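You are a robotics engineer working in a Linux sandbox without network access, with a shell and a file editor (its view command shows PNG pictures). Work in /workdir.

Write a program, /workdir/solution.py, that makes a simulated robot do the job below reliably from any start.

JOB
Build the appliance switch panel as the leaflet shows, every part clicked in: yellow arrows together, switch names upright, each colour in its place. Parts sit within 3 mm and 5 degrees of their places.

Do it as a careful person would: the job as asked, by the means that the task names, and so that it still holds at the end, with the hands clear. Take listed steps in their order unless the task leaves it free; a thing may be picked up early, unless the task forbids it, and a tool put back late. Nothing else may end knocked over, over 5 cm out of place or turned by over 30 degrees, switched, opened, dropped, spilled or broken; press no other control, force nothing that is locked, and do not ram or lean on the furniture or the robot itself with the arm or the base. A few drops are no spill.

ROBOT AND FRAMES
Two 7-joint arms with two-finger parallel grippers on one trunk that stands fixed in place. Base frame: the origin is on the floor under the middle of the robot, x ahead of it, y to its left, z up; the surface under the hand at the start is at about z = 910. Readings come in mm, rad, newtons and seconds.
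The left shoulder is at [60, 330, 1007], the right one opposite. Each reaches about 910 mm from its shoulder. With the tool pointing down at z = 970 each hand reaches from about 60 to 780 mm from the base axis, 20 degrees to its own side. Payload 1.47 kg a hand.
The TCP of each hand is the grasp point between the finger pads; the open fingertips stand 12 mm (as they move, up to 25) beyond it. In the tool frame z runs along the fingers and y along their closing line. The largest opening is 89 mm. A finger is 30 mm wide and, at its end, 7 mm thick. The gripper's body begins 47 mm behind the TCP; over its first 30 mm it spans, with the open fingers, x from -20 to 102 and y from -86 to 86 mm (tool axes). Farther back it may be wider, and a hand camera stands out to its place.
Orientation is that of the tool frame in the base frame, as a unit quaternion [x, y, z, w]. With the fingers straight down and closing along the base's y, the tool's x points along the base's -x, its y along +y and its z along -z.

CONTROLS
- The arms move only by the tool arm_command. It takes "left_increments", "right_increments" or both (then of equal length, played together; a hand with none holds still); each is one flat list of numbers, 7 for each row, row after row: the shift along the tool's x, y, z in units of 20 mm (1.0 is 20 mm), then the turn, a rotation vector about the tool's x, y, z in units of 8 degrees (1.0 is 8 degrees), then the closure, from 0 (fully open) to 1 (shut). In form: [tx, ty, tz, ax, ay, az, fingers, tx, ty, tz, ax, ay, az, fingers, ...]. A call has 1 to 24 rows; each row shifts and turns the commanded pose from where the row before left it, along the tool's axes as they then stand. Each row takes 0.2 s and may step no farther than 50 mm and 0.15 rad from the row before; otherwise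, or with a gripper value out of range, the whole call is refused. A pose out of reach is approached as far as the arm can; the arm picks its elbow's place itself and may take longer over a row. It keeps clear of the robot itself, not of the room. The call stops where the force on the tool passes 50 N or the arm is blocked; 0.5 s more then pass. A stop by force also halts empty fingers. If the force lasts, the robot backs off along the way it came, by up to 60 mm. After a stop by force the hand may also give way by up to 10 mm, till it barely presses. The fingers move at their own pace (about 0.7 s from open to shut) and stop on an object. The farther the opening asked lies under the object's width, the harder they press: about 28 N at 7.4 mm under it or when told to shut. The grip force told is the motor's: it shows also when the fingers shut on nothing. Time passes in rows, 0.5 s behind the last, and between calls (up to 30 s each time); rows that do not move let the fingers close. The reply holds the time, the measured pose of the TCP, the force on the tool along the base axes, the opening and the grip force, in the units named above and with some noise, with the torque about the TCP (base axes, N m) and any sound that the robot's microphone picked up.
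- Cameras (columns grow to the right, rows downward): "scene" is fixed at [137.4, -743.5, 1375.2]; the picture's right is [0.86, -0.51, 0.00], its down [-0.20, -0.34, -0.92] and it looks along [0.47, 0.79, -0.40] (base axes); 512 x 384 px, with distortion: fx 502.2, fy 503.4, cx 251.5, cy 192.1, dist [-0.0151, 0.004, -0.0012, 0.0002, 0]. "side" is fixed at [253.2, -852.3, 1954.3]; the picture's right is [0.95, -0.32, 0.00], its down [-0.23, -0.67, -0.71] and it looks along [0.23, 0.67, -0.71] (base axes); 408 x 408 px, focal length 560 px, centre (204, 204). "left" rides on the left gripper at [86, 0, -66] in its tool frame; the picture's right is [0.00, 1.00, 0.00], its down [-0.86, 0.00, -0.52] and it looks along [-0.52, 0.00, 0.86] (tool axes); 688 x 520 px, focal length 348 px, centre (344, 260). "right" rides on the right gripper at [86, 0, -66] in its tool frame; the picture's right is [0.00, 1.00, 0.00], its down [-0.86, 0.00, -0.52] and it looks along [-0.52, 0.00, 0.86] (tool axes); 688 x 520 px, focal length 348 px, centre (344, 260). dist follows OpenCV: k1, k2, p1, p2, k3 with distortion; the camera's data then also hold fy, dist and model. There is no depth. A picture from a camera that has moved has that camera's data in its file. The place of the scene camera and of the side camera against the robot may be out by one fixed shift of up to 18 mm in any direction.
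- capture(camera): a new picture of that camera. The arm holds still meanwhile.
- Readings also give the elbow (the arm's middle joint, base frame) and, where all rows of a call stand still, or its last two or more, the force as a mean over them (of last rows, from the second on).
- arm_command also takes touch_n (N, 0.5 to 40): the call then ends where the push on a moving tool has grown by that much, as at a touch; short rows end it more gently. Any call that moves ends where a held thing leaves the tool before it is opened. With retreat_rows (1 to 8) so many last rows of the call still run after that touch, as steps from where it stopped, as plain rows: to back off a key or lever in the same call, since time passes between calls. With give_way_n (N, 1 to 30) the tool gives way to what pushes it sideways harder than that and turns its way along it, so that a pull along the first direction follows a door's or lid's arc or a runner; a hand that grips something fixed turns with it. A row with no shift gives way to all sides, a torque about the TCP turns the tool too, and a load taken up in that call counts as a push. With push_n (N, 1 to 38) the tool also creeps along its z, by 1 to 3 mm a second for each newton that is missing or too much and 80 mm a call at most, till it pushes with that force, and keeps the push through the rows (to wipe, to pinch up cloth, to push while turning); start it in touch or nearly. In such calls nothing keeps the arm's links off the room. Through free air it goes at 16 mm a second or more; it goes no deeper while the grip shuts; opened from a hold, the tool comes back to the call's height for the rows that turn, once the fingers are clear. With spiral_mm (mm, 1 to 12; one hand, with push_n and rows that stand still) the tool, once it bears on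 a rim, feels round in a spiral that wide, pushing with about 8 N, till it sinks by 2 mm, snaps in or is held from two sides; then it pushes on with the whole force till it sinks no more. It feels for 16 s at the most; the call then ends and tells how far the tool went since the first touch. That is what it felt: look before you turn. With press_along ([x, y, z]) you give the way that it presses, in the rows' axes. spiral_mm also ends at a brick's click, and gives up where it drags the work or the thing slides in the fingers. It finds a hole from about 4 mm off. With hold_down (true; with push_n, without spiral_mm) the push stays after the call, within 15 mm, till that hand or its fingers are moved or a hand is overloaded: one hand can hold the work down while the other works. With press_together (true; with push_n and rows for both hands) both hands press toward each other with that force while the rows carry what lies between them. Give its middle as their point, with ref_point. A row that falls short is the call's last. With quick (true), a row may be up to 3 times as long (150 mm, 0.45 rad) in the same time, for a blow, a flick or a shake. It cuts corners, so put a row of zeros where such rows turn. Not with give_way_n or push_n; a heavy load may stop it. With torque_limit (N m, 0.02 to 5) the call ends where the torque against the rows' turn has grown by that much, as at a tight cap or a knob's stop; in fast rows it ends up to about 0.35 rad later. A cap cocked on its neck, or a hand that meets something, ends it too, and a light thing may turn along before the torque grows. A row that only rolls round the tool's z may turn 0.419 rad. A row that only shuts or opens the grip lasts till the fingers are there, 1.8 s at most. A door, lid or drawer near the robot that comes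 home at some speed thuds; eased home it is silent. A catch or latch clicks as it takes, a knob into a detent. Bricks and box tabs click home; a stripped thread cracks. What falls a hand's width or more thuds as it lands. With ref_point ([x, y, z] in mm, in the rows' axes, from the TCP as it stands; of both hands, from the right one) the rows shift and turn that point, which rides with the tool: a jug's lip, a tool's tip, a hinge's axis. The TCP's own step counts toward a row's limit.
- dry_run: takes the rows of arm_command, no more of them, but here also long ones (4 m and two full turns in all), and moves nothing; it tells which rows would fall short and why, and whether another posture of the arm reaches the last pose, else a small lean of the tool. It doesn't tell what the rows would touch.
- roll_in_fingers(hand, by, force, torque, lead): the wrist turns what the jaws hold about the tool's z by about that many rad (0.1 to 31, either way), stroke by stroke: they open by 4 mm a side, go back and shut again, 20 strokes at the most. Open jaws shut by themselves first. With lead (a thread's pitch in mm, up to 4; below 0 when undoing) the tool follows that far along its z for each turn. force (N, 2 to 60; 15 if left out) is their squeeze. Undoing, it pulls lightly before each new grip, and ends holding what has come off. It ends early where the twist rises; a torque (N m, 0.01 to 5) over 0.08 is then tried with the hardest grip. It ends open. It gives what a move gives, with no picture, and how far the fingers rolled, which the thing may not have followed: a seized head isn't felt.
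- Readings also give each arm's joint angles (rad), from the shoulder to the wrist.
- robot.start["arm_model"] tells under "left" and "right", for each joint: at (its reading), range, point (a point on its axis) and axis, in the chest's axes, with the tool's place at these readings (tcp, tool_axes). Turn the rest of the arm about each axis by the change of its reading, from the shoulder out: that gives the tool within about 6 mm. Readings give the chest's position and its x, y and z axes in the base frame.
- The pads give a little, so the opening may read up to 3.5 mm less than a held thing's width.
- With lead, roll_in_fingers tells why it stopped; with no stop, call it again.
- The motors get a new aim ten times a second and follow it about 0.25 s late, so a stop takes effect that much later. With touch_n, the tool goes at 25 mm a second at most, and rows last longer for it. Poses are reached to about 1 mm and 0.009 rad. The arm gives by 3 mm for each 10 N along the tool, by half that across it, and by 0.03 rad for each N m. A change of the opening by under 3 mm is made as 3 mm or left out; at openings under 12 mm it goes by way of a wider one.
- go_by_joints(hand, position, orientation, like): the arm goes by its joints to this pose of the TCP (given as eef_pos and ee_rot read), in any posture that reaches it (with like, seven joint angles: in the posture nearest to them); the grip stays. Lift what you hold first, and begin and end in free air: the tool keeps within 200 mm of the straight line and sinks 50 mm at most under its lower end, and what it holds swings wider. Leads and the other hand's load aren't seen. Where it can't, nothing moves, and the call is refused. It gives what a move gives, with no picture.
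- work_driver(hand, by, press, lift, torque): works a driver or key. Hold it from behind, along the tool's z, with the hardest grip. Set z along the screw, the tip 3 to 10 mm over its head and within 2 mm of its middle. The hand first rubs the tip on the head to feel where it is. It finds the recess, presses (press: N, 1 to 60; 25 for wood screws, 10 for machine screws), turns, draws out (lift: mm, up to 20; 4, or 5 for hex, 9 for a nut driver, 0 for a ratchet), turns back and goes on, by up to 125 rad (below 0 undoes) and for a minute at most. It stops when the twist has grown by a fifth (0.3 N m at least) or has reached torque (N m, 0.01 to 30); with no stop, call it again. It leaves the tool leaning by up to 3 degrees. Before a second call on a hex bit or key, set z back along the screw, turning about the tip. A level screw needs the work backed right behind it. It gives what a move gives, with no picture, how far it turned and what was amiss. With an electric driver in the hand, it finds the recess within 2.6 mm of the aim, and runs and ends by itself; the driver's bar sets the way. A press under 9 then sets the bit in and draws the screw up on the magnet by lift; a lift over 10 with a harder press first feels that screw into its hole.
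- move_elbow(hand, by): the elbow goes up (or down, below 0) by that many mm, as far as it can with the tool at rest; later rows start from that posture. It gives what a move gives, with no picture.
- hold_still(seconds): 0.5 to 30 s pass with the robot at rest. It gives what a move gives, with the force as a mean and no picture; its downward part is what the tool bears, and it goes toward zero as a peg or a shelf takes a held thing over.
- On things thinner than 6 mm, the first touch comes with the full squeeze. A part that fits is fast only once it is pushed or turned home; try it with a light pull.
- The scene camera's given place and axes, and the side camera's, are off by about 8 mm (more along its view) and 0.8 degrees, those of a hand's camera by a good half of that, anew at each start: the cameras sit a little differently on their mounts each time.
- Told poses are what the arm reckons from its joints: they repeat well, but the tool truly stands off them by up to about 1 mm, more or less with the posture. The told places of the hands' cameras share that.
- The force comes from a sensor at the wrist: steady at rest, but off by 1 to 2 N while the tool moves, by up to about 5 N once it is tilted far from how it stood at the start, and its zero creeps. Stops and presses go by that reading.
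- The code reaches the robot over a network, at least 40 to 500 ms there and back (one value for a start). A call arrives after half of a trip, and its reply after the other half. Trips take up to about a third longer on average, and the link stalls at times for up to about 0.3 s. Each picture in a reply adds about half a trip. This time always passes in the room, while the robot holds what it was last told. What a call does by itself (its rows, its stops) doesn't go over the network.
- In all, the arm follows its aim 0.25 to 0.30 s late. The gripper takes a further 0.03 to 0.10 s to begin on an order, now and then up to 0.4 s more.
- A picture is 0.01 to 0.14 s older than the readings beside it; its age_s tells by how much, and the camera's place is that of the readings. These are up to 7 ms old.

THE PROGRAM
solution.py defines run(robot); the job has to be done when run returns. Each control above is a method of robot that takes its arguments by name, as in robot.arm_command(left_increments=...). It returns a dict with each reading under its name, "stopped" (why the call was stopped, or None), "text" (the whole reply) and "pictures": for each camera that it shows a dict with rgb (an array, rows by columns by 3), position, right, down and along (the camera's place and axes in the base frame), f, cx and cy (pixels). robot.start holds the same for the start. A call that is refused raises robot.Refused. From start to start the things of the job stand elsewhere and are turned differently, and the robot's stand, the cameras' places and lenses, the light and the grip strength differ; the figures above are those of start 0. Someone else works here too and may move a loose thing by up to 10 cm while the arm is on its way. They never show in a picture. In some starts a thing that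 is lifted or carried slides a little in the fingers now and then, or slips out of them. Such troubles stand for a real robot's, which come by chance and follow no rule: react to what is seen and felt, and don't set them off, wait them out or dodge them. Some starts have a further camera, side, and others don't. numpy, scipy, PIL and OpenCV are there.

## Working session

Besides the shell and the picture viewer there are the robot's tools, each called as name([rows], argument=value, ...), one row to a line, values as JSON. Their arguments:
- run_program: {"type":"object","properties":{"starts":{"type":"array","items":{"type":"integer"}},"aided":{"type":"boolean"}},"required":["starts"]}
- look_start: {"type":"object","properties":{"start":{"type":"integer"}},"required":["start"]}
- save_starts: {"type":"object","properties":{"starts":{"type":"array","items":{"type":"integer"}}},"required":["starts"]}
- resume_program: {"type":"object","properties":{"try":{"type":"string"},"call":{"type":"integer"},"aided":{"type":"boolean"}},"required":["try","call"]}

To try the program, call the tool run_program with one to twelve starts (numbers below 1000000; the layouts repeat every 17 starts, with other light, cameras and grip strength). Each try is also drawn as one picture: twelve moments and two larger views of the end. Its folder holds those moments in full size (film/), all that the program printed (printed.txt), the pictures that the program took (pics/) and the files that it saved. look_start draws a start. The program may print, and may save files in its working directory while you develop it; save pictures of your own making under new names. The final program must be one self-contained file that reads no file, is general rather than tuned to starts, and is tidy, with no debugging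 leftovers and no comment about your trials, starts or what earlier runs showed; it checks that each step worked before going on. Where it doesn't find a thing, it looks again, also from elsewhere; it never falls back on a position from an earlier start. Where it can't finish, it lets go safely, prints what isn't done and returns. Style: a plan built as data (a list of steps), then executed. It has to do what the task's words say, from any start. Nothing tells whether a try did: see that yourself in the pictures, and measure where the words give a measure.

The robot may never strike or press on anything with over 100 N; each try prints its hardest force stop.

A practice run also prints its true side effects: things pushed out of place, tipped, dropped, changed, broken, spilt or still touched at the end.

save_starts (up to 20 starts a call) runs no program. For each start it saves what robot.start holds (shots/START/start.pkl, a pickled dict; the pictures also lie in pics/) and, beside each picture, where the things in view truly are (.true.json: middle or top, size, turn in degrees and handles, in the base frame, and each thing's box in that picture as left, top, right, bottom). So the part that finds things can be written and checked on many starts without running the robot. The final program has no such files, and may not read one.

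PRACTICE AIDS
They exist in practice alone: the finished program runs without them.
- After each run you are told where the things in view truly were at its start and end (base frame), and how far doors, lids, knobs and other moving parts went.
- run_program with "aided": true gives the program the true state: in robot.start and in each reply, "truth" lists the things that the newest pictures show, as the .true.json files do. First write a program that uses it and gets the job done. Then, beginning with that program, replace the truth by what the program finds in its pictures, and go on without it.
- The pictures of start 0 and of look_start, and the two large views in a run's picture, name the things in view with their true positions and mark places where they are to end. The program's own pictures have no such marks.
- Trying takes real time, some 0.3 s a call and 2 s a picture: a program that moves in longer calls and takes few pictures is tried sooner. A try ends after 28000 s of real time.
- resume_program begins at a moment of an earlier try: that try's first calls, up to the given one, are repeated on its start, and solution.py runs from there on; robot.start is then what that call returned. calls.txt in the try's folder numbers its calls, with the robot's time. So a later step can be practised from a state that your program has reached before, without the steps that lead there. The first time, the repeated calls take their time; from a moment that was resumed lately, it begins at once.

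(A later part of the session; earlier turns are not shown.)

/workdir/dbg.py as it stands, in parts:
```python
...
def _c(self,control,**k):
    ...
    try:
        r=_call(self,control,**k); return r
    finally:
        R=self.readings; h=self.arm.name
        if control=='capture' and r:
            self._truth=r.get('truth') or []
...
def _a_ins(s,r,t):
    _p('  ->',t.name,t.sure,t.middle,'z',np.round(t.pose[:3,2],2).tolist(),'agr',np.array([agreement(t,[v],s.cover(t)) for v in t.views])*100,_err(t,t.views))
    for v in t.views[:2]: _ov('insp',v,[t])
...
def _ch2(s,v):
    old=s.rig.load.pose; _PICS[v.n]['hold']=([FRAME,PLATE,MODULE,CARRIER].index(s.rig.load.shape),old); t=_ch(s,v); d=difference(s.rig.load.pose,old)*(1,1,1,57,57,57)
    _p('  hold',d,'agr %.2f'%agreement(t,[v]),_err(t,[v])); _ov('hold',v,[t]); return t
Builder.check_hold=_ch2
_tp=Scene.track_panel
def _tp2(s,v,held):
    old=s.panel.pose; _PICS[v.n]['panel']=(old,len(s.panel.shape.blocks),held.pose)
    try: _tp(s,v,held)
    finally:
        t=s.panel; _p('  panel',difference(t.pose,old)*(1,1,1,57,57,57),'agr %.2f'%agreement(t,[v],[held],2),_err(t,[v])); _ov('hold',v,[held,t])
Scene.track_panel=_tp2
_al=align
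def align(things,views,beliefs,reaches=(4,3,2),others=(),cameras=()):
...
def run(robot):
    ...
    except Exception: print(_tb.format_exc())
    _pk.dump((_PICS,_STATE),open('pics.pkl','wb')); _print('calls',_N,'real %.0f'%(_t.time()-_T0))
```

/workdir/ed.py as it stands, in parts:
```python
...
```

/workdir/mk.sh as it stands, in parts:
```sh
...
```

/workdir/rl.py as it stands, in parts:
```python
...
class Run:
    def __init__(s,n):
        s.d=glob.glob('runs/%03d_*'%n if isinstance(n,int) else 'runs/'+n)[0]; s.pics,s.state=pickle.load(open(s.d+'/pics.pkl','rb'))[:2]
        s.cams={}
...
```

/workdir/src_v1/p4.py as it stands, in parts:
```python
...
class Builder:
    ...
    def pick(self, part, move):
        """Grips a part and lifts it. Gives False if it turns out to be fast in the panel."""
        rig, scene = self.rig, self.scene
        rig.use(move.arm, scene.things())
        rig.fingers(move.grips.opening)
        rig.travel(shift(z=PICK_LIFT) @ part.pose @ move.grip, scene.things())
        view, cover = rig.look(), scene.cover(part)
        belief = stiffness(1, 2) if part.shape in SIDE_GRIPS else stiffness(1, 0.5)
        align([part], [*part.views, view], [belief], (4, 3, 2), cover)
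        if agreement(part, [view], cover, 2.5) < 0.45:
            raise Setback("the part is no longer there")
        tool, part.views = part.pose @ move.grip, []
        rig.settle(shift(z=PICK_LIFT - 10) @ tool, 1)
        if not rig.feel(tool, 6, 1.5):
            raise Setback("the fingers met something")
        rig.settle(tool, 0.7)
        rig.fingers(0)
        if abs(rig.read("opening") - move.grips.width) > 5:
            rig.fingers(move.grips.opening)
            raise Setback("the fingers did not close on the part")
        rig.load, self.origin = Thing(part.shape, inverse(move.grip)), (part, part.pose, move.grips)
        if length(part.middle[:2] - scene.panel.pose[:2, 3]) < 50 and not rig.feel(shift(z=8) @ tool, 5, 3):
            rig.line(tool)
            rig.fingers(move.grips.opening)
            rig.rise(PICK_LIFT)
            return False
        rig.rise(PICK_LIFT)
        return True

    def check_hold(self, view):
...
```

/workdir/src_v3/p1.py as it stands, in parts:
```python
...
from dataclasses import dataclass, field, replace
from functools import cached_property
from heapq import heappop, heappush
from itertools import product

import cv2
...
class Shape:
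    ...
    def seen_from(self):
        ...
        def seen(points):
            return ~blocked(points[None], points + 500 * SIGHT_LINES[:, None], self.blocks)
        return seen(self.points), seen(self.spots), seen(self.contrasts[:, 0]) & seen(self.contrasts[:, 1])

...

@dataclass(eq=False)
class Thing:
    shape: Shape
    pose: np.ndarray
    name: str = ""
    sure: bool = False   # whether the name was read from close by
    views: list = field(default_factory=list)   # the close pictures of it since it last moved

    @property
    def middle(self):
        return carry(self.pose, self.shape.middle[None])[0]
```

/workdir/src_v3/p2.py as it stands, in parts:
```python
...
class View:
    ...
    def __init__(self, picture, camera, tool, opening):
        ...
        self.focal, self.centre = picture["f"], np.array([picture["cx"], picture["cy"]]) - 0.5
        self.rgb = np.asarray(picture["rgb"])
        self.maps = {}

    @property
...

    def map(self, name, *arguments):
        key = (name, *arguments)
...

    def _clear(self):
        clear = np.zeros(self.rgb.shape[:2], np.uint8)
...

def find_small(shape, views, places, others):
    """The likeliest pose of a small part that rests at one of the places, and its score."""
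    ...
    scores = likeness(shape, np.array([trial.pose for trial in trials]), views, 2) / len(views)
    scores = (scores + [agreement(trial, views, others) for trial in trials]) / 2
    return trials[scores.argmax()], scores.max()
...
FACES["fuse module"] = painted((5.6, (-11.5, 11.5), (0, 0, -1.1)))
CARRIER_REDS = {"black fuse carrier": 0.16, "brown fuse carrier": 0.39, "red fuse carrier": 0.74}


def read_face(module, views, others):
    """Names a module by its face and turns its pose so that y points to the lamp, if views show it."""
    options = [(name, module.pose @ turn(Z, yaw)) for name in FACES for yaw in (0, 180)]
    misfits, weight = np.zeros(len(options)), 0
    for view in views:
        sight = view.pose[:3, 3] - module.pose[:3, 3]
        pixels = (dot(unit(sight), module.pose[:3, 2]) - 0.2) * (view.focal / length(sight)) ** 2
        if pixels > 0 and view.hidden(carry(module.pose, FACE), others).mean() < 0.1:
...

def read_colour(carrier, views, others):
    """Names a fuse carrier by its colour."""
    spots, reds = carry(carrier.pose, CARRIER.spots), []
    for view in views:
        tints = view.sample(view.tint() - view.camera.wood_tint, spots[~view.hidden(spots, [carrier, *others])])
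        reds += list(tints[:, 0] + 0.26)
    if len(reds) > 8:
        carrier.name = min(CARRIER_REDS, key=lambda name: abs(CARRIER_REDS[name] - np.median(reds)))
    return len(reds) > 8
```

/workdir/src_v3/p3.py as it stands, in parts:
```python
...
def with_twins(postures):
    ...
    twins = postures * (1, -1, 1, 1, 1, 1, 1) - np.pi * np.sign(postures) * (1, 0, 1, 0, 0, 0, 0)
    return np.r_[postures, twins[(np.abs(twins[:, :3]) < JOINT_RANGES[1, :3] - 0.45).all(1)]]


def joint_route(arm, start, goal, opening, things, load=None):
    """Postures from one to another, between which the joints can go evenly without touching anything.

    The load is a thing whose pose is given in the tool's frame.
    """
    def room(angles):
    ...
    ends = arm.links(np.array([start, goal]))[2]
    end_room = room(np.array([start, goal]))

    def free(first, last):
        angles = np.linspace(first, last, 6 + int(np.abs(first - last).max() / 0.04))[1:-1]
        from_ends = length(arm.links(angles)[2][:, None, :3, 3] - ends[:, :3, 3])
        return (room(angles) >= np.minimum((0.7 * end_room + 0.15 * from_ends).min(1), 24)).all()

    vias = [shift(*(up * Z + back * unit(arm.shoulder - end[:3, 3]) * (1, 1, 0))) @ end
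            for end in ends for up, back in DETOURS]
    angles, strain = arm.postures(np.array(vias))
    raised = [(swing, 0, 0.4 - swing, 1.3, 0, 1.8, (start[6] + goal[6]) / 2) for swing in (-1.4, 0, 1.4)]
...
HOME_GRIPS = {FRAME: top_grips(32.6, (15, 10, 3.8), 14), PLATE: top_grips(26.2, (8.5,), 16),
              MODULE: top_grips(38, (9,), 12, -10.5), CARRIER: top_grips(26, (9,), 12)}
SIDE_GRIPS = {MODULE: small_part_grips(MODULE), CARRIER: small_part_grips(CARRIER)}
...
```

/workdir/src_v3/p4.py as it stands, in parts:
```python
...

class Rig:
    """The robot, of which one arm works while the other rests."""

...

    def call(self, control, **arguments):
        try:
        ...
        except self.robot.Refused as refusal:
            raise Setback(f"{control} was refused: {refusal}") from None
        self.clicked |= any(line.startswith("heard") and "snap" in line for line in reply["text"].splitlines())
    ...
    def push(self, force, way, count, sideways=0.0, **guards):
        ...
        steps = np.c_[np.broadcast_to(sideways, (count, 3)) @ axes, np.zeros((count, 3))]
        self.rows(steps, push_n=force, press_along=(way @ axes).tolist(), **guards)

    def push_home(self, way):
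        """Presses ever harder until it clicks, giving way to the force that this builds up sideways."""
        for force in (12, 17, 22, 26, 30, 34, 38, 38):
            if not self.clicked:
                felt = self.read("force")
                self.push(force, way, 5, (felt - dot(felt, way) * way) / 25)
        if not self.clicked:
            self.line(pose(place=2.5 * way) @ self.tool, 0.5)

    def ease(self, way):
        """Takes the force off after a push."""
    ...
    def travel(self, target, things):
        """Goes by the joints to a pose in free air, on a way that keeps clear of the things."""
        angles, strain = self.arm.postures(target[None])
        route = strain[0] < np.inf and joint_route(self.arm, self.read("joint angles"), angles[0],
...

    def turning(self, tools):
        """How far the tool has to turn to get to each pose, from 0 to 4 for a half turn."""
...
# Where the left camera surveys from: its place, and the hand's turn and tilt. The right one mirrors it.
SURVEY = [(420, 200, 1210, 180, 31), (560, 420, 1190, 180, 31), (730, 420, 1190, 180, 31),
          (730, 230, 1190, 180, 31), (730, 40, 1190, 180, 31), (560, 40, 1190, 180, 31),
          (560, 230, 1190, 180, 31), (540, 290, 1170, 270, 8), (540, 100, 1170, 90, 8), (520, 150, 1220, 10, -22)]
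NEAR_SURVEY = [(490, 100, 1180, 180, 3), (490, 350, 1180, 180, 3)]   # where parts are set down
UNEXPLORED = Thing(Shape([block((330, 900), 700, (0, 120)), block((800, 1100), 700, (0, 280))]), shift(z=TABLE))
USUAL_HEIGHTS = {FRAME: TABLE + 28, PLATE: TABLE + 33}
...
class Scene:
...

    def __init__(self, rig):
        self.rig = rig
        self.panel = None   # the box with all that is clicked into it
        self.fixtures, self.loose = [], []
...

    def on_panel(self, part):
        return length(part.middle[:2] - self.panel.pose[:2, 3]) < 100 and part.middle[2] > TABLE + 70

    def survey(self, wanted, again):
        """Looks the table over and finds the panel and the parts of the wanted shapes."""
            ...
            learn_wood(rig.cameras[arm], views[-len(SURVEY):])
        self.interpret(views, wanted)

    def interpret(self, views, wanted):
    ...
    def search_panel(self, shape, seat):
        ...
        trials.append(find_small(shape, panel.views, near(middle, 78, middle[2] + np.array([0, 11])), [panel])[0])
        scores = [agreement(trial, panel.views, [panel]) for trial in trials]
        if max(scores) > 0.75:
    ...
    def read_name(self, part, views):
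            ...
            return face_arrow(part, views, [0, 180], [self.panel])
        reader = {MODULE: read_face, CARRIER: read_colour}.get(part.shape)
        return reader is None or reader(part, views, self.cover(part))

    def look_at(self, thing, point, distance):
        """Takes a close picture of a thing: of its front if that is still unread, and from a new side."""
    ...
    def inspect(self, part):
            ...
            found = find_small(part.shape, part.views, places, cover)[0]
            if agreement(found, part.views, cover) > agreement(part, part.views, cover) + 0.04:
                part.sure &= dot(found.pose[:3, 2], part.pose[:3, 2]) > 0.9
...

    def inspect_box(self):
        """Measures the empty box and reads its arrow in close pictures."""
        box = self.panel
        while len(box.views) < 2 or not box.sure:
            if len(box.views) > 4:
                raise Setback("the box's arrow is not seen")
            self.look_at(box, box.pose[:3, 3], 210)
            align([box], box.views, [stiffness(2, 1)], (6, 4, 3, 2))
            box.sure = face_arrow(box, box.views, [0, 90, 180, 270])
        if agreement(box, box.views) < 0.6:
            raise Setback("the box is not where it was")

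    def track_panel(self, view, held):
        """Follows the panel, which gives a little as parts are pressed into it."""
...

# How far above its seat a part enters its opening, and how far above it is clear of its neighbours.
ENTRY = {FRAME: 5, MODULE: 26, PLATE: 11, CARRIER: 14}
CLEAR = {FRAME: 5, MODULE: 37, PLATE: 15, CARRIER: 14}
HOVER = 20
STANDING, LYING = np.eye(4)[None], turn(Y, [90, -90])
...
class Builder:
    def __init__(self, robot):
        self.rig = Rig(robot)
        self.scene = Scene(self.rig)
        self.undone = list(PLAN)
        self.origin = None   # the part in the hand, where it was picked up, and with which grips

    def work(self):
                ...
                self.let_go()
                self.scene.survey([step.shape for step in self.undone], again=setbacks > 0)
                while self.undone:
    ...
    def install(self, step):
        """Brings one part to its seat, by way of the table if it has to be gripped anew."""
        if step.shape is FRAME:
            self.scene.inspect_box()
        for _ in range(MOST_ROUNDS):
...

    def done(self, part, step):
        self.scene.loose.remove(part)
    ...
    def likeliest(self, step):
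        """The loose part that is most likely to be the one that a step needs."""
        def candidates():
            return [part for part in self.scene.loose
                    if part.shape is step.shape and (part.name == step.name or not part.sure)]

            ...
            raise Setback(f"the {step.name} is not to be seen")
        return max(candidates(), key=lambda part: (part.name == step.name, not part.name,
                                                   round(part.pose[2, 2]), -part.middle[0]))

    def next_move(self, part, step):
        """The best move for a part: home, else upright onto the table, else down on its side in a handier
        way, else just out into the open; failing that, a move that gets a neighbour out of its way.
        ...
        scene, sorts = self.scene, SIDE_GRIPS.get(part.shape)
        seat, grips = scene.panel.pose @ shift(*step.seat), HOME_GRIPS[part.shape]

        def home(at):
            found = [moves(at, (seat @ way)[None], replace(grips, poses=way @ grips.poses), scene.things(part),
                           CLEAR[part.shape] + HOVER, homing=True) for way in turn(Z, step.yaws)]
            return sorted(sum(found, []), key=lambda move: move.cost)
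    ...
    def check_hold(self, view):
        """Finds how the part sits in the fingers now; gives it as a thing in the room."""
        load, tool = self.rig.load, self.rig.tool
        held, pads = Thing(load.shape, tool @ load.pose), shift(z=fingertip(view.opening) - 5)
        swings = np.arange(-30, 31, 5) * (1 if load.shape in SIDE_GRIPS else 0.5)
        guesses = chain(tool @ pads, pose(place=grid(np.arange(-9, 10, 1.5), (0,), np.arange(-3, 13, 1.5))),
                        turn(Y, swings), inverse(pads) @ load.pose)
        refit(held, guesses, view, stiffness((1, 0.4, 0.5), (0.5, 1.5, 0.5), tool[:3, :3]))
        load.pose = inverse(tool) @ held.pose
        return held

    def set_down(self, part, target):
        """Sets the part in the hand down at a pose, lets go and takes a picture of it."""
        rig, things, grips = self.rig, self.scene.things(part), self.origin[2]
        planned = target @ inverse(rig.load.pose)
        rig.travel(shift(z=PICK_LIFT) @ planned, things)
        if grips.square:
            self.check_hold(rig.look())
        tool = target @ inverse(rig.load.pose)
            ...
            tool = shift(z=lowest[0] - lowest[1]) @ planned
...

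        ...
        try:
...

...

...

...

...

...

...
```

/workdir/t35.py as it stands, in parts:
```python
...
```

```bash
cd /workdir && export OMP_NUM_THREADS=1 OPENBLAS_NUM_THREADS=1; python3 - <<'E'
import re,glob,numpy as np
np.set_printoptions(precision=1,suppress=True,linewidth=200)
D={}
for f in sorted(glob.glob('runs/02[67]*/dbg.txt')):
    cur=''
    for l in open(f):
        m=re.match(r'\s*\d+ insert \S* ?(.*)',l)
        if m: cur='frame' if 'frame' in l else 'plate' if 'plate' in l else 'carrier' if 'carrier' in l else 'module'
        m=re.search(r'  panel \[(.*?)\] agr (\S+) TRUE back box block d\[(.*?)\].*yaw (\S+)/(\S+)',l)
        if m:
            d=np.array(m[3].split(),float); j=np.array(m[1].split(),float); dy=(float(m[4])-float(m[5])+45)%90-45
            D.setdefault(cur,[]).append((np.hypot(*d[:2]),np.hypot(*j[:2]),float(m[2]),abs(dy),d[2]))
            if np.hypot(*d[:2])>2: print(f[5:16],cur,j,m[2],d,'%.1f'%dy)
for k,v in D.items(): print(k,len(v)); print(np.round(np.percentile(np.array(v),[0,50,90,100],axis=0),2).T.tolist())
E
cat > t37.py <<'E'
from rl import *
import os
SH=[FRAME,PLATE,MODULE,CARRIER]
for d in sorted(glob.glob('runs/02[67]*')):
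    if not os.path.exists(d+'/pics.pkl'): continue
    R=Run(d[5:]); row=[]
    for p in R.pics:
        if 'panel' in p and p['hold'][0]<2:
            v=R.view(p['n']); old,nb,hp=p['panel']; sh=BOX
            if p['hold'][0]==1:
                for s in PLAN[:7]: sh=joined(sh,s.shape,np.array(s.seat))
            held=[Thing(SH[p['hold'][0]],hp)]
            a=agreement(Thing(sh,old),[v],held,3); n=len(edge_offsets(Thing(sh,old),v,3,held)[0])
            b=[agreement(Thing(sh,shift(*(np.array([np.cos(t),np.sin(t)])*r))@old@turn(Z,5)),[v],held,3) for t in range(6) for r in(20,50)]
            row.append('%s n%d %.2f (%.2f %.2f)'%('FP'[p['hold'][0]],n,a,np.median(b),max(b)))
    print(d[5:],row)
E
python3 t37.py; python3 seg.py 3 026_start35 2>&1 | cut -c1-170 | head -50
```

```text
026_start50 frame [ 0.7  4.5  0.2  0.   0.2 -0.2] 0.97 [0.9 4.4 0. ] 0.0
027_start49 frame [-2.9  0.2 -0.1  0.2  0.   0. ] 0.92 [-2.7  0.6  0.8] 0.0
027_start49 frame [ 3.7 -6.1 -0.1 -0.1 -0.   0.2] 0.53 [ 1.  -4.5  0.6] 0.2
027_start49 frame [ 0.4 -5.8  0.  -0.  -0.  -0. ] 0.47 [-0.  -5.7  0.8] -0.1
027_start50 frame [ 0.7  1.9  0.1 -0.   0.1 -0.1] 0.91 [0.9 1.9 0.2] 0.1
frame 17
[[0.22, 0.94, 4.54, 5.7], [0.14, 0.95, 5.06, 7.13], [0.47, 0.95, 0.97, 1.0], [0.0, 0.1, 0.44, 0.5], [-0.1, 0.4, 0.84, 1.0]]
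module 59
[[0.1, 0.51, 1.18, 1.7], [0.0, 0.41, 1.14, 5.33], [0.93, 0.98, 0.99, 1.0], [0.0, 0.4, 0.52, 0.7], [-0.6, 0.1, 0.5, 0.7]]
plate 8
[[0.14, 0.52, 0.83, 1.08], [0.0, 0.45, 0.69, 0.81], [0.92, 0.96, 0.98, 0.99], [0.0, 0.35, 0.53, 0.6], [-0.1, 0.7, 0.8, 0.8]]
carrier 70
[[0.1, 0.64, 1.09, 1.64], [0.0, 0.32, 0.91, 7.6], [0.89, 0.97, 0.99, 1.0], [0.0, 0.3, 0.6, 1.5], [-1.1, -0.6, 0.3, 0.7]]
026_start34 ['F n37 0.97 (0.20 0.47)', 'P n168 0.98 (0.43 0.62)']
026_start35 ['F n49 0.96 (0.30 0.53)', 'P n164 0.99 (0.45 0.56)']
026_start36 ['F n49 1.00 (0.37 0.59)', 'P n168 0.97 (0.73 0.87)']
026_start37 ['F n38 0.95 (0.37 0.67)', 'P n164 0.97 (0.46 0.76)']
026_start41 ['F n49 0.96 (0.33 0.69)', 'P n159 0.97 (0.49 0.63)']
026_start47 ['F n49 0.98 (0.39 0.57)']
026_start48 ['F n32 0.53 (0.23 0.50)', 'P n130 0.97 (0.43 0.66)']
026_start49 ['F n49 0.94 (0.31 0.60)']
026_start50 ['F n35 1.00 (0.35 0.59)', 'F n35 0.94 (0.41 0.60)', 'P n161 1.00 (0.54 0.82)']
027_start41 []
027_start48 ['F n32 0.59 (0.26 0.47)']
027_start49 ['F n36 0.81 (0.32 0.47)', 'F n37 0.22 (0.36 0.65)', 'F n37 0.46 (0.32 0.62)', 'F n37 0.43 (0.34 0.65)']
027_start50 ['F n35 0.94 (0.35 0.72)']
===== 026_start35
insert brown fuse carrier brown fuse carrier
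  hold [-2.7  0.4  4.2 -0.3 -2.7  0.2] agr 0.77 TRUE brown fuse carrier d[-1.1 -4.  -3.6] tilt 3/4 yaw -88.4/-88.0
  panel [-0.3 -0.2 -0.6 -0.  -0.   0.1] agr 0.97 TRUE back box block d[-0.5  0.1 -0.2] tilt 0/0 yaw -87.9/-88.0
    c882 l arm 2  [ 569.5  -34.7 1064.6] F [ 0.1  0.8 -0.6] o 25.8
    c883 l arm 1  [ 569.4  -35.  1064.6] F [ 0.1  0.7 -0.7] o 25.8
    c884 l arm 1  [ 568.6  -36.1 1064.2] F [ 0.1  0.4 -0.7] o 25.8
    c885 l arm 15 {'push_n': 5} [ 569.2  -35.1 1057.9] F [-0.2  0.6  4.7] o 25.8
    c886 l arm 10 {'push_n': 5} [ 569.1  -35.3 1057.9] F [-0.1  1.6  4.7] o 25.8
    c887 l arm 10 {'push_n': 5} [ 568.7  -34.6 1058. ] F [ 0.8 -1.1  4.5] o 25.8
    c888 l arm 5 {'push_n': 1} [ 569.1  -34.  1057.9] F [-0.6 -0.2  1.6] o 25.8
    c889 l arm 3  [ 568.6  -34.7 1079. ] F [ 0.6  1.  -0.1] o 25.8
  hold [-0.1 -0.3 -0.3 -0.   0.4  0.1] agr 0.82 TRUE brown fuse carrier d[-0.3 -3.4 -3.5] tilt 1/2 yaw -88.1/-88.0
  panel [ 0.2 -0.  -0.4  0.1 -0.1  0. ] agr 0.95 TRUE back box block d[-0.2  0.1 -0.6] tilt 0/0 yaw -87.9/-88.0
    c891 l arm 2  [ 569.6  -34.6 1064.8] F [ 0.5  0.5 -0.7] o 25.8
    c892 l arm 1  [ 569.5  -35.8 1064.5] F [ 0.3  1.  -0.5] o 25.8
    c893 l arm 1  [ 569.5  -35.8 1064.3] F [ 0.2  0.8 -0.8] o 25.8
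    c894 l arm 15 {'push_n': 5} [ 570.2  -35.  1057.8] F [0.  1.5 4.4] o 25.8
    c895 l arm 10 {'push_n': 5} [ 570.2  -35.2 1057.8] F [-0.1  2.   5.5] o 25.8
    c896 l arm 10 {'push_n': 5} [ 570.1  -34.9 1057.9] F [ 0.9 -0.9  5. ] o 25.8
    c897 l arm 5 {'push_n': 1} [ 569.5  -33.4 1057.8] F [0.1 0.5 2. ] o 25.8
    c898 l arm 3  [ 568.9  -35.5 1078.3] F [-0.3  0.1  0. ] o 25.8
  hold [-0.3 -0.  -0.4 -0.1  0.7  0.1] agr 0.80 TRUE brown fuse carrier d[-0.8 -3.5 -3.7] tilt 1/2 yaw -87.7/-88.0
  panel [-0.2 -0.2  0.2  0.  -0.   0. ] agr 0.97 TRUE back box block d[-0.3  0.  -0.4] tilt 0/0 yaw -87.9/-88.0
    c900 l arm 2  [ 569.4  -34.7 1064.5] F [ 0.2  0.9 -0.3] o 25.8
    c901 l arm 1  [ 569.3  -34.9 1062.7] F [ 0.1  0.8 -0.3] o 25.8
    c902 l arm 1  [ 569.3  -35.1 1064. ] F [ 0.3  0.3 -0.6] o 25.8
    c903 l arm 15 {'push_n': 5} [ 569.1  -34.7 1057.8] F [-0.8  1.   5.6] o 25.8
    c904 l arm 2 {'push_n': 10, 'spiral_mm': 4} [ 568.6  -37.3 1049.3] F [ 0.6  0.5 -0.1] o 25.8 left hand): it sank and bears again, or is held 
    c905 l arm 6 {'push_n': 8} [ 568.2  -37.3 1049.3] F [-1.4  2.   8.5] o 25.8
    c906 l arm 5 {'push_n': 12} [ 568.2  -37.3 1048.8] F [-2.3  2.9 11.9] o 25.8
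    c907 l arm 5 {'push_n': 17} [ 568.   -37.4 1047.6] F [-1.   1.9 15.5] o 25.8
    c908 l arm 5 {'push_n': 22} [ 567.9  -37.3 1047.5] F [-2.9  2.6 21.5] o 25.8
    c909 l arm 5 {'push_n': 26} [ 568.   -37.4 1043.5] F [-0.9  1.6 24.3] o 25.8  ['heard: snap']
    c910 l arm 5 {'push_n': 1} [ 568.4  -37.6 1043.5] F [ 4.3 -3.1  0.9] o 25.8
    c911 l arm 2  [ 568.5  -37.7 1043.5] F [ 0.   0.7 -0.8] o 32.6
    c912 l arm 3  [ 567.1  -35.4 1071.2] F [-0.3  0.6 -0.1] o 32.6
##### The brown fuse carrier is clicked in.
===== 026_start35
insert black fuse carrier black fuse carrier
  hold [-1.   0.3 -0.5 -0.1  1.1 -0. ] agr 0.86 TRUE black fuse carrier d[-0.5 -1.  -1.1] tilt 1/3 yaw -88.0/92.0
  panel [ 0.4  0.4  0.5 -0.  -0.1  0.5] agr 0.95 TRUE back box block d[0.1 0.4 0.2] tilt 0/0 yaw -87.4/-88.0
    c957 r arm 2  [ 570.7  -64.5 1059.2] F [0.2 0.3 0.9] o 25.8
    c958 r arm 1  [ 570.7  -64.2 1059.5] F [0.2 0.6 0.7] o 25.8
    c959 r arm 1  [ 570.   -62.8 1058.3] F [0.1 0.5 0.7] o 25.8
    c960 r arm 15 {'push_n': 5} [ 570.2  -63.1 1054.5] F [-0.9 -0.1  5.5] o 25.8
    c961 r arm 2 {'push_n': 10, 'spiral_mm': 4} [ 570.5  -65.5 1046.3] F [0.6 0.9 0.9] o 25.8 right hand): it sank and bears again, or is held fr
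    c962 r arm 10 {'push_n': 5} [ 570.4  -65.6 1046.3] F [-0.9  1.3  4.6] o 25.8
    c963 r arm 10 {'push_n': 5} [ 570.5  -65.3 1046.3] F [-2.5 -3.2  5.8] o 25.8
    c964 r arm 5 {'push_n': 1} [ 570.7  -65.2 1046.3] F [-1.7 -2.6  0.6] o 25.8
```

```bash
cd /workdir && cat > e7.py <<'E'
from ed import *
P1,P2,P3,P4=['src/p%d.py'%i for i in(1,2,3,4)]
sub(P1,"from functools import cached_property\n","from functools import cached_property, lru_cache\n")
sub(P1,"from itertools import product\n","from itertools import permutations, product\n")
sub(P1,"""            return ~blocked(points[None], points + 500 * SIGHT_LINES[:, None], self.blocks)
""","""            return np.array([~blocked(points, points + 500 * line, self.blocks) for line in SIGHT_LINES])
""")
sub(P1,"""    views: list = field(default_factory=list)   # the close pictures of it since it last moved
""","""    redness: float = None   # of a fuse carrier
    views: list = field(default_factory=list)   # the close pictures of it since it last moved
""")
# ---- vision
sub(P2,"""        self.rgb = np.asarray(picture["rgb"])
        self.maps = {}
""","""        self.rgb = np.asarray(picture["rgb"])
""")
between(P2,"    def map(self, name, *arguments):","    def _clear(self):","""    @lru_cache(72)
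    def map(self, name, *arguments):
        return getattr(self, "_" + name)(*arguments)

""")
between(P2,"CARRIER_REDS = {","\n\ndef read_face","""CARRIER_REDS = {"black fuse carrier": 0.24, "brown fuse carrier": 0.53, "red fuse carrier": 1.24}
CARRIER_SKIN = np.concatenate([
    grid(np.linspace(-5, 5, 4), np.linspace(-10.5, 10.5, 7), (0,)), grid((-2, 2), np.linspace(-8, 8, 5), (-24.8,)),
    grid((-6.2, 6.2), np.linspace(-10.5, 10.5, 7), (-2.5, -5, -8)), grid((-5, 5), np.linspace(-9, 9, 7), (-13, -15)),
    grid(np.linspace(-4.5, 4.5, 4), (-12.7, 12.7), (-2.5, -5, -8)), grid((-3, 0, 3), (-11, 11), (-13, -16, -19))])
""")
s=open(P2).read(); i=s.index("def read_colour("); open(P2,'w').write(s[:i]+'''def read_colour(carrier, views, others):
    """Measures how red a fuse carrier is where it is reddest, since glare makes it look grey."""
    spots, reds = carry(carrier.pose, CARRIER_SKIN), []
    for view in views:
        tints = view.sample(view.tint() - view.camera.wood_tint, spots[~view.hidden(spots, [carrier, *others])])
        reds += list(tints[:, 0] + 0.26)
    if len(reds) > 30:
        carrier.redness = max(np.percentile(reds, 90), 0.1)
    return len(reds) > 30


def name_carriers(carriers, names):
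    """Gives each of the carriers another of the names, so that their colours fit best on the whole."""
    def misfit(order):
        return sum(np.log(carrier.redness / CARRIER_REDS[name]) ** 2 for carrier, name in zip(carriers, order))

    for carrier, name in zip(carriers, min(permutations(names), key=misfit)):
        carrier.name = name
''')
sub(P2,'''def find_small(shape, views, places, others):''','''def credit(part, views, others):
    """The agreement of a small part with the pictures, less much if its head reaches into another thing."""
    return agreement(part, views, others) - 0.5 * (gaps(part.pose[None], part.shape.blocks[:1], others).min() < -3)


def find_small(shape, views, places, others):''')
sub(P2,"""    scores = (scores + [agreement(trial, views, others) for trial in trials]) / 2""","""    scores = (scores + [credit(trial, views, others) for trial in trials]) / 2""")
# ---- reaching
sub(P3,"""    return np.r_[postures, twins[(np.abs(twins[:, :3]) < JOINT_RANGES[1, :3] - 0.45).all(1)]]""",
"""    handy = (np.abs(twins[:, :3]) < JOINT_RANGES[1, :3] - 0.45).all(1) & (postures[:, 0] * postures[:, 2] < 0)
    return np.r_[postures, twins[handy]]""")
sub(P3,"def joint_route(arm, start, goal, opening, things, load=None):","def joint_route(arm, start, goal, opening, things, load, care):")
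sub(P3,"""    The load is a thing whose pose is given in the tool's frame.
""","""    The tool stays over the table, and keeps the farther from things the greater the care, from 0 to 1.
    The load is a thing whose pose is given in the tool's frame, or None.
""")
between(P3,"""    end_room = room(np.array([start, goal]))""","    vias = [","""    end_room = room(np.array([start, goal]))
    end_room, nearest = np.minimum(0.7 * care * end_room, end_room), min(200, ends[:, 0, 3].min() - 20)

    def free(first, last):
        angles = np.linspace(first, last, 6 + int(np.abs(first - last).max() / 0.04))[1:-1]
        places = arm.links(angles)[2][:, :3, 3]
        wanted = np.minimum((end_room + 0.15 * care * length(places[:, None] - ends[:, :3, 3])).min(1), 24 * care)
        return places[:, 0].min() > nearest and np.abs(places[:, 1]).max() < 780 and (room(angles) >= wanted).all()

""")
sub(P3,"CARRIER: top_grips(26, (9,), 12)}","CARRIER: top_grips(26, (7.5,), 12)}")
# ---- robot
sub(P4,'''class Rig:
''','''class Refusal(Setback):
    """The robot has refused a call."""


class Rig:
''')
sub(P4,'''raise Setback(f"{control} was refused: {refusal}") from None''','''raise Refusal(f"{control} was refused: {refusal}") from None''')
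sub(P4,'''        self.rows(steps, push_n=force, press_along=(way @ axes).tolist(), **guards)
''','''        return self.rows(steps, push_n=force, press_along=(way @ axes).tolist(), **guards)
''')
between(P4,"        for force in (12, 17, 22, 26, 30, 34, 38, 38):","    def ease(",'''        for force in (12, 17, 22, 26, 30, 34, 38, 38):
            felt = self.read("force")
            if not self.push(force, way, 5, (felt - dot(felt, way) * way) / 25) or self.clicked:
                return
        self.line(pose(place=2.5 * way) @ self.tool, 0.5)

''')
between(P4,"        angles, strain = self.arm.postures(target[None])","    def turning(",'''        goal, strain = self.arm.postures(target[None])
        start, opening = self.read("joint angles"), float(self.read("opening"))
        for care in (1, 0.3) if np.isfinite(strain[0]) else ():
            route = joint_route(self.arm, start, goal[0], opening, things, self.load, care)
            if route:
                if not all(self.swing(*leg) for leg in zip(route, route[1:])):
                    raise Setback("the arm was stopped on its way")
                return
        raise Setback("there is no free way for the arm")

    def swing(self, start, end, longest=1.0):
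        """Goes evenly from one posture to another, in pieces that the robot accepts; tells whether it arrived."""
        way = np.linspace(start, end, 2 + int(np.abs((end - start) * (1, 1, 1, 1, 1, 1, 0.65)).max() / longest))
        for first, last in zip(way, way[1:]):
            at = self.arm.links(last)[2]
            try:
                arrived = not self.call("go_by_joints", hand=self.arm.name, position=at[:3, 3].tolist(),
                                        orientation=Rotation.from_matrix(at[:3, :3]).as_quat().tolist(),
                                        like=last.tolist())["stopped"]
            except Refusal:
                arrived = self.swing(first, last, longest / 3) if longest > 0.2 else self.line(at)
            if not arrived:
                return False
        return True

''')
# ---- table
sub(P4,"(560, 420, 1190, 180, 31)","(560, 450, 1190, 180, 31)")
sub(P4,"""NEAR_SURVEY = [(490, 100, 1180, 180, 3), (490, 350, 1180, 180, 3)]   # where parts are set down
""","""WIDER_SURVEY = [(490, 100, 1180, 180, 3), (490, 350, 1180, 180, 3), (440, 530, 1190, 180, 31),
                (620, 600, 1190, 180, 31)]   # in addition, once parts may have been moved
""")
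between(P4,"    def __init__(self, rig):\n        self.rig = rig\n","        self.panel = None","""    def __init__(self, rig, undone):
        self.rig, self.undone = rig, undone   # the steps whose parts are still loose
""")
between(P4,"    def survey(self, wanted, again):","        aside =",'''    def survey(self, again):
        """Looks the table over and finds the panel and the loose parts."""
        rig, views, stations = self.rig, [], WIDER_SURVEY * again + SURVEY
''')
sub(P4,"        self.interpret(views, wanted)\n","        self.interpret(views, [step.shape for step in self.undone])\n")
sub(P4,"""        for view in views:
            view.maps.clear()
""","""        View.map.cache_clear()
""")
sub(P4,"""        scores = [agreement(trial, panel.views, [panel]) for trial in trials]""","""        scores = [credit(trial, panel.views, [panel]) for trial in trials]""")
between(P4,"        reader = {MODULE: read_face","    def look_at(",'''        if part.shape is CARRIER:
            clear = read_colour(part, views, self.cover(part))
            name_carriers([one for one in self.loose if one.redness],
                          [step.name for step in self.undone if step.shape is CARRIER])
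            return clear
        return part.shape is PLATE or read_face(part, views, self.cover(part))

''')
sub(P4,"if agreement(found, part.views, cover) > agreement(part, part.views, cover) + 0.04:","if credit(found, part.views, cover) > credit(part, part.views, cover) + 0.04:")
between(P4,"    def inspect_box(self):","    def track_panel(",'''    def inspect_box(self):
        """Measures the empty box and reads its arrow in close pictures."""
        box, cover = self.panel, self.cover(self.panel)
        while len(box.views) < 2 or not box.sure:
            if len(box.views) > 4:
                raise Setback("the box's arrow is not seen")
            self.look_at(box, box.pose[:3, 3], 210)
            align([box], box.views, [stiffness(2, 1)], (6, 4, 3, 2), cover)
            box.sure = box.sure or face_arrow(box, box.views, [0, 90, 180, 270], cover)
        if agreement(box, box.views, cover) < 0.6:
            raise Setback("the box is not where it was")

''')
# ---- job
between(P4,"# How far above its seat a part enters its opening","HOVER = 20",'''
@dataclass
class Fit:
    """Heights above its seat that a part passes on its way in."""
    clear: float   # it is clear of its neighbours
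    entry: float   # it is held by its opening
    catch: float   # it lies on its catch


FITS = {FRAME: Fit(5, 3.3, 2), MODULE: Fit(37, 20, 2), PLATE: Fit(15, 9, 2), CARRIER: Fit(14, 8, 5.8)}
''')
sub(P4,"""        self.rig = Rig(robot)
        self.scene = Scene(self.rig)
        self.undone = list(PLAN)
""","""        self.rig, self.undone = Rig(robot), list(PLAN)
        self.scene = Scene(self.rig, self.undone)
""")
sub(P4,"self.scene.survey([step.shape for step in self.undone], again=setbacks > 0)","self.scene.survey(again=setbacks > 0)")
between(P4,"        if step.shape is FRAME:\n            self.scene.inspect_box()","    def done(",'''        rig, scene = self.rig, self.scene
        for _ in range(MOST_ROUNDS):
            if step.shape is FRAME:
                scene.inspect_box()
            part = self.likeliest(step)
            if len(part.views) < 2:
                scene.inspect(part)
                continue
            part, move, homing = self.next_move(part, step)
            rig.clicked = False
            try:
                if not self.pick(part, move):
                    rig.clicked |= length(part.pose[:3, 3] - scene.seat(step)[:3, 3]) < 3
                    self.press(part, step)
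                elif homing:
                    self.insert(part, step, move)
                    self.press(part, step)
                else:
                    self.set_down(part, move.target)
            finally:
                if rig.clicked:
                    self.done(part, step)
            if rig.clicked:
                return
        raise Setback(f"the {step.name} does not go in")

''')
sub(P4,'''    def on_panel(self, part):''','''    def seat(self, step):
        return self.panel.pose @ shift(*step.seat)

    def on_panel(self, part):''')
sub(P4,"seat, grips = scene.panel.pose @ shift(*step.seat), HOME_GRIPS[part.shape]","seat, grips = scene.seat(step), HOME_GRIPS[part.shape]")
sub(P4,"CLEAR[part.shape] + HOVER, homing=True)","FITS[part.shape].clear + HOVER, homing=True)")
sub(P4,'''        """The loose part that is most likely to be the one that a step needs."""''','''        """The loose part that is most likely to be the one that a step needs.

        The carriers are told apart by comparing them, so that any that is unread comes first.
        """''')
between(P4,"        return max(candidates(), key=","    def next_move(",'''        return max(candidates(), key=lambda part: (
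            part.shape is CARRIER and not (part.sure or len(part.views) > 1),
            part.name == step.name, not part.name, round(part.pose[2, 2]), -part.middle[0]))

''')
between(P4,"        held, pads = Thing(load.shape, tool @ load.pose)","        load.pose = inverse(tool) @ held.pose",'''        held, pads = Thing(load.shape, tool @ load.pose), shift(z=fingertip(view.opening) - 5)
        down = unit(-tool[2, :3] * (1, 0, 1))
        swings = np.arange(-30, 31, 5) * (1 if load.shape in SIDE_GRIPS else 0.5)
        guesses = chain(tool @ pads, pose(place=np.outer(np.arange(-3, 13, 1.5), down)), turn(Y, swings),
                        inverse(pads) @ load.pose)
        axes = tool[:3, :3] @ np.array([np.cross(Y, down), Y, down]).T
        refit(held, guesses, view, stiffness((0.25, 0.4, 0.7), (0.5, 1.5, 0.5), axes))
''')
sub(P4,'''        """Finds how the part sits in the fingers now; gives it as a thing in the room."""''','''        """Finds in a picture how far the part has slid down or swung in the fingers."""''')
sub(P4,"""        load.pose = inverse(tool) @ held.pose
        return held
""",'''        load.pose = inverse(tool) @ held.pose

    def feel_hold(self, seat):
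        """Stands the carrier in the hand on the bar of the plate, to feel how far it has slid down."""
        rig, panel = self.rig, self.scene.panel
        standing, down = panel.pose @ shift(0, -seat[1, 3], 13) @ seat, -panel.pose[:3, 2]
        rig.line(shift(z=14) @ standing @ inverse(rig.load.pose), 15)
        rig.push(5, down, 16)
        slide = dot(standing[:3, 3] - rig.held.pose[:3, 3], down)
        rig.load.pose = inverse(rig.tool) @ pose(place=slide * down) @ rig.held.pose
        rig.rise(7)
        if not -6 < slide < 14:
            raise Setback("the carrier does not stand in the fingers as it should")
''')
sub(P4,'''    def call(self, control, **arguments):''','''    @property
    def held(self):
        """The load as a thing in the room."""
        return Thing(self.load.shape, self.tool @ self.load.pose)

    def call(self, control, **arguments):''')
sub(P4,"""        held, pads = Thing(load.shape, tool @ load.pose), shift(z=fingertip(view.opening) - 5)""","""        held, pads = self.rig.held, shift(z=fingertip(view.opening) - 5)""")
sub(P4,"part.pose, part.sure = rig.tool @ rig.load.pose, part.sure and grips.square","part.pose, part.sure = rig.held.pose, part.sure and grips.square")
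between(P4,"    def insert(self, part, step, move):","    def let_go(self):",'''    def insert(self, part, step, move):
        """Sets the part in the hand into its seat, pushes it home and lets go."""
        rig, panel, load = self.rig, self.scene.panel, self.rig.load
        seat, down, panel.views = inverse(panel.pose) @ move.target, -panel.pose[:3, 2], []
        rig.travel(shift(z=FITS[step.shape].clear + HOVER) @ move.target @ move.grip, self.scene.things(part))
        try:
            if self.lower(step, seat) and not rig.clicked:
                rig.push(8, down, 6, step.snug * panel.pose[:3, 0] / 6)
                rig.push_home(down)
            rig.ease(down)
            rig.fingers(move.grips.width + 7)
        except Slip:
            print(f"The {step.name} left the fingers over its seat.")
        part.pose = rig.tool @ load.pose
        rig.rise(30)

    def lower(self, step, seat):
        """Lowers the part in the hand into its opening; tells whether it is deep enough to be pushed home.

        The plate only goes down until it touches, since the fingers that hold it stand on the modules.
        """
        rig, panel, fit = self.rig, self.scene.panel, FITS[step.shape]

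        def tool_at(above):
            return panel.pose @ shift(step.aim, 0, above) @ seat @ inverse(rig.load.pose)

        def height():
            return 0 if rig.clicked else (inverse(panel.pose @ seat) @ rig.held.pose)[2, 3]

        for reach in (4, 6, 8):
            self.take_aim(seat)
            along, down = panel.pose[:3, 0], -panel.pose[:3, 2]
            rig.settle(tool_at(fit.clear + 4), 0.5, 4)
            rig.push(5, down, min(fit.clear // 2 + 8, 24))
            if step.shape is PLATE:
                return False
            if height() < -5:
                raise Setback(f"the {step.name} finds nothing to rest on")
            before = np.inf
            while fit.entry < height() < before - 1.5:
                before = height()
                rig.push(10, down, 2, spiral_mm=reach)
            for side in (1.5, -3) if step.shape is MODULE else ():
                if height() > fit.catch + 3:
                    rig.push(5, down, 10, side * along / 10)
            if height() < fit.entry:
                return height() < fit.catch + 3
            rig.ease(down)
            rig.line(tool_at(fit.clear + HOVER), 10)
        raise Setback(f"the {step.name} does not find its opening")

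    def take_aim(self, seat):
        """Checks how the part sits in the fingers, and where the panel is, unless the frame hides it."""
        rig, view = self.rig, self.rig.look()
        if rig.load.shape is not CARRIER:
            self.check_hold(view)
        if rig.load.shape is not FRAME:
            self.scene.track_panel(view, rig.held)
        if rig.load.shape is CARRIER:
            self.feel_hold(seat)

    def press(self, part, step):
        """Presses a part that has not clicked yet with the fingertips, and rubs it in if it is caught.

        On a module they stand apart, to either side of its rocker or its slot.
        """
        rig, seat, fit = self.rig, self.scene.seat(step), FITS[step.shape]
        if rig.clicked:
            return
        touches, down = top_grips(32 * (step.shape is MODULE), (0,), 0), -seat[:3, 2]
        tools = seat @ touches.poses
        tool = tools[np.argmin(touches.costs + effort(rig.arm, tools, 45, [TABLE_TOP]) + 0.1 * rig.turning(tools))]

        def height():
            return dot(tool[:3, 3] - rig.tool[:3, 3], down)

        rig.fingers(touches.opening)
        rig.travel(shift(z=45) @ tool, self.scene.things())
        if rig.feel(pose(place=-16 * down) @ tool, 5, 2):
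            rig.settle(pose(place=-16 * down) @ tool, 0.7, 2)
            rig.push(6, down, 14)
            for way in (RUB, -RUB):
                if height() > fit.catch + 1.2 and not rig.clicked:
                    rig.push(5, down, len(way), way)
                    rig.push(6, down, 8, -way.sum(0) / 8)
            if height() > -3:
                part.pose = seat @ shift(z=max(height(), 0))
            if -3 < height() < fit.catch + 2 and not rig.clicked:
                rig.push_home(down)
            rig.ease(down)
        rig.rise(35)

''')
E
python3 e7.py && python3 - <<'E'
from ed import *
sub('dbg.py',"""t=_ch(s,v); d=""","""_ch(s,v); t=s.rig.held; d=""")
sub('dbg.py',"""Builder.check_hold=_ch2
""","""Builder.check_hold=_ch2
_fh=Builder.feel_hold
def _fh2(s,seat):
    old=s.rig.load.pose
    try: _fh(s,seat)
    finally:
        if s.rig.load: _p('  felt',difference(s.rig.load.pose,old)[:3])
Builder.feel_hold=_fh2
""")
sub('dbg.py',"""_p('  ->',t.name,t.sure,""","""_p('  ->',t.name,t.sure,'red %.2f'%t.redness if t.redness else '',""")
sub('dbg.py',"""    try:
        r=_call(self,control,**k); return r
""","""    try:
        r=_call(self,control,**k); return r
    except Refusal as e: _p('REFUSED',str(e)[:150]); raise
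""")
sub('dbg.py',"""_print('calls',_N,""","""import resource; _print('MB',resource.getrusage(0).ru_maxrss//1024,'cpu %.0f'%_t.process_time(),'calls',_N,""")
sub('t23.py',"S=Scene(G);","S=Scene(G,list(PLAN));")
sub('t35.py',"NEAR_SURVEY","WIDER_SURVEY")
E
./mk.sh; export OMP_NUM_THREADS=1 OPENBLAS_NUM_THREADS=1; python3 t35.py; cat t11.py; /usr/bin/time -v python3 t23.py 026_start34 026_start38 2>&1 | egrep -v '^\s'
```

```text
1812 solution.py
        0   50  100  150  200  250  300  350  400  450  500  550  600  650  700  750
 900    6    5    5    5    4    4    3    3    3    3    2    2    2    2    1    1
 850    6    5    5    5    4    4    3    3    3    3    2    2    2    2    1    0
 800    6    6    6    4    4    5    4    4    3    3    2    2    2    2    0    0
 750    6    5    6    6    6    6    4    3    3    3    2    2    2    1    0    0
 700   10    8    8    9    8    9    6    5    5    5    3    2    2    2    0    0
 650   12    8    6    8    7    9    5    5    6    5    2    1    2    2    0    0
 600   10    9    7    7    6    7    7    6    6    4    2    1    1    1    0    0
 550    8    7    6    6    5    6    5    4    4    3    1    1    1    1    0    0
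 500    8    7    4    6    5    6    5    3    4    3    1    1    1    1    0    0
 450    8    6    4    4    4    6    4    2    3    3    1    0    0    1    0    0
 400    2    3    2    3    3    3    2    1    1    1    0    0    0    0    0    0
 350    2    1    3    3    3    3    2    0    1    1    0    0    0    0    0    0
 300    0    2    1    2    2    2    1    1    0    1    0    0    0    0    0    0
 250    0    1    1    1    1    1    1    1    0    0    0    0    0    0    0    0
 200    0    0    0    0    0    0    0    0    0    0    0    0    0    0    0    0
        0   50  100  150  200  250  300  350  400  450  500  550  600  650  700  750
 900    6    5    5    5    4    4    3    3    3    3    2    2    2    2    1    1
 850    6    5    5    5    4    4    3    3    3    3    2    2    2    2    1    0
 800    6    6    6    4    4    5    4    4    3    3    2    2    2    2    0    0
 750    6    5    6    6    6    6    4    3    4    4    3    3    3    2    1    1
 700   10    8    8    9    8    9    6    5    6    6    4    3    3    3    1    1
 650   12    8    6    8    7    9    5    5    7    6    3    2    3    3    1    1
 600   10    9    7    7    6    7    8    7    8    6    4    3    3    3    2    2
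 550    8    7    6    6    5    6    6    5    6    4    2    3    3    3    1    1
 500   10    9    6    8    7    8    8    5    7    5    3    4    3    3    1    1
 450   10    8    6    6    6    8    7    4    5    5    3    2    1    2    1    1
 400    4    5    4    5    5    5    5    3    3    3    2    2    1    1    1    1
 350    4    3    6    6    5    5    5    3    2    3    2    2    2    0    0    1
 300    2    4    4    5    4    4    3    3    1    3    2    2    2    0    0    0
 250    2    3    3    3    3    2    2    3    2    1    0    0    1    1    0    0
 200    2    2    1    1    2    1    1    1    2    1    0    0    0    1    0    0
import time,sys,pickle
exec(''.join(open(f'src/p{i}.py').read() for i in(1,2,3,4)))
np.set_printoptions(precision=1,suppress=True,linewidth=200)
class Fake:
    class Refused(Exception): pass
    def __init__(s,n):
        s.start=dict(pickle.load(open(f'shots/{n}/start.pkl','rb'))); s.n=0
    def go_by_joints(s,hand,position,like,orientation):
        s.n+=1; return {'text':'','stopped':None,hand+'_eef_pos':position,hand+'_ee_rot':orientation,hand+'_joint angles':like}
def put(rig,T):
    a,c=rig.arm.postures(T[None]); assert np.isfinite(c[0]); h=rig.arm.name
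    rig.readings={**rig.readings,**rig.robot.go_by_joints(h,T[:3,3],a[0],Rotation.from_matrix(T[:3,:3]).as_quat())}
def fingers(rig,o): rig.readings={**rig.readings,rig.arm.name+'_opening':o}
class FV:
    def __init__(s,T): s.pose=T@LENS
Rig.fingers=fingers; Rig.look=lambda r:FV(r.tool)
def load(s):
    b=Builder(Fake(s)); sc=b.scene; rig=b.rig
    sc.interpret=lambda *a:0
    globals()['learn_wood']=lambda *a:0
    sc.survey([],False)
    th,sc.spots=pickle.load(open(f'v/scene{s}.pkl','rb')); th=[Thing([FRAME,PLATE,MODULE,CARRIER,BOX,BOARD,LEAFLET][i],p,n) for i,p,n in th]
    if s==1:
        t=[t for t in th if t.name=='brown fuse carrier'][0]; t.pose=shift(619,281,943.8)@turn(Z,169)
    sc.panel,sc.fixtures,sc.loose=th[0],th[1:3],th[3:]
    return b,sc,rig
def sim(s):
    t0=time.time(); b,sc,rig=load(s); out=[]
    def insp(p):
        while len(p.views)<2: sc.look_at(p,p.middle,165 if p.shape in SIDE_GRIPS else 230)
        p.sure=True
    sc.inspect=insp
    for i in range(2): sc.look_at(sc.panel,sc.panel.pose[:3,3],210)
    for step in PLAN:
        o=step.name[:3]+step.name.split()[1][0]+':'
        for k in range(6):
          try:
            part=b.likeliest(step); insp(part); p,m,h=b.next_move(part,step)
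            tl=lambda T:'%.0f'%(np.degrees(np.arccos(min(1,-T[2,2])))*np.sign(T[2,0]+1e-6))
            sort=[g is m.grips for g in SIDE_GRIPS.get(p.shape,[])]
            o+=' %s%s%s%s(%s>%s c%.1f)'%('' if p is part else 'NEIGH',m.arm.name[0],'H' if h else 'U' if m.target[2,2]>.9 else 'L',sort.index(True) or '' if any(sort) else 'ROUGH' if not h else '',tl(p.pose@m.grip),tl(m.target@m.grip),m.cost) if not h or m.cost>1.3 else ''
            rig.use(m.arm,sc.things()); rig.fingers(m.grips.opening); rig.travel(shift(z=45)@p.pose@m.grip,sc.things())
            rig.fingers(m.grips.width); rig.load=Thing(p.shape,inverse(m.grip))
            rig.travel(shift(z=CLEAR[p.shape]+HOVER if h else 45)@m.target@m.grip,sc.things(p)); rig.load=None
            if h:
                sc.loose.remove(p); sc.panel.shape=joined(sc.panel.shape,p.shape,np.array(step.seat)); break
            p.pose=m.target if m.grips.square else shift(*m.target[:2,3],910)@resting(p.shape,(turn(Z,heading(m.target@m.grip))@turn(Y,90))[None])[0]; p.views=[rig.look()]
          except Setback as e:
            o+=' !!!'+str(e); rig.load=None; put(rig,rig.arm.rest)
            if k>1: break
        out.append(o)
    print(s,'t%.0f'%(time.time()-t0),rig.robot.n,' | '.join(out),flush=True)
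if __name__=='__main__':
    for s in map(int,sys.argv[1:]): sim(s)
bash: line 697: /usr/bin/time: No such file or directory
```

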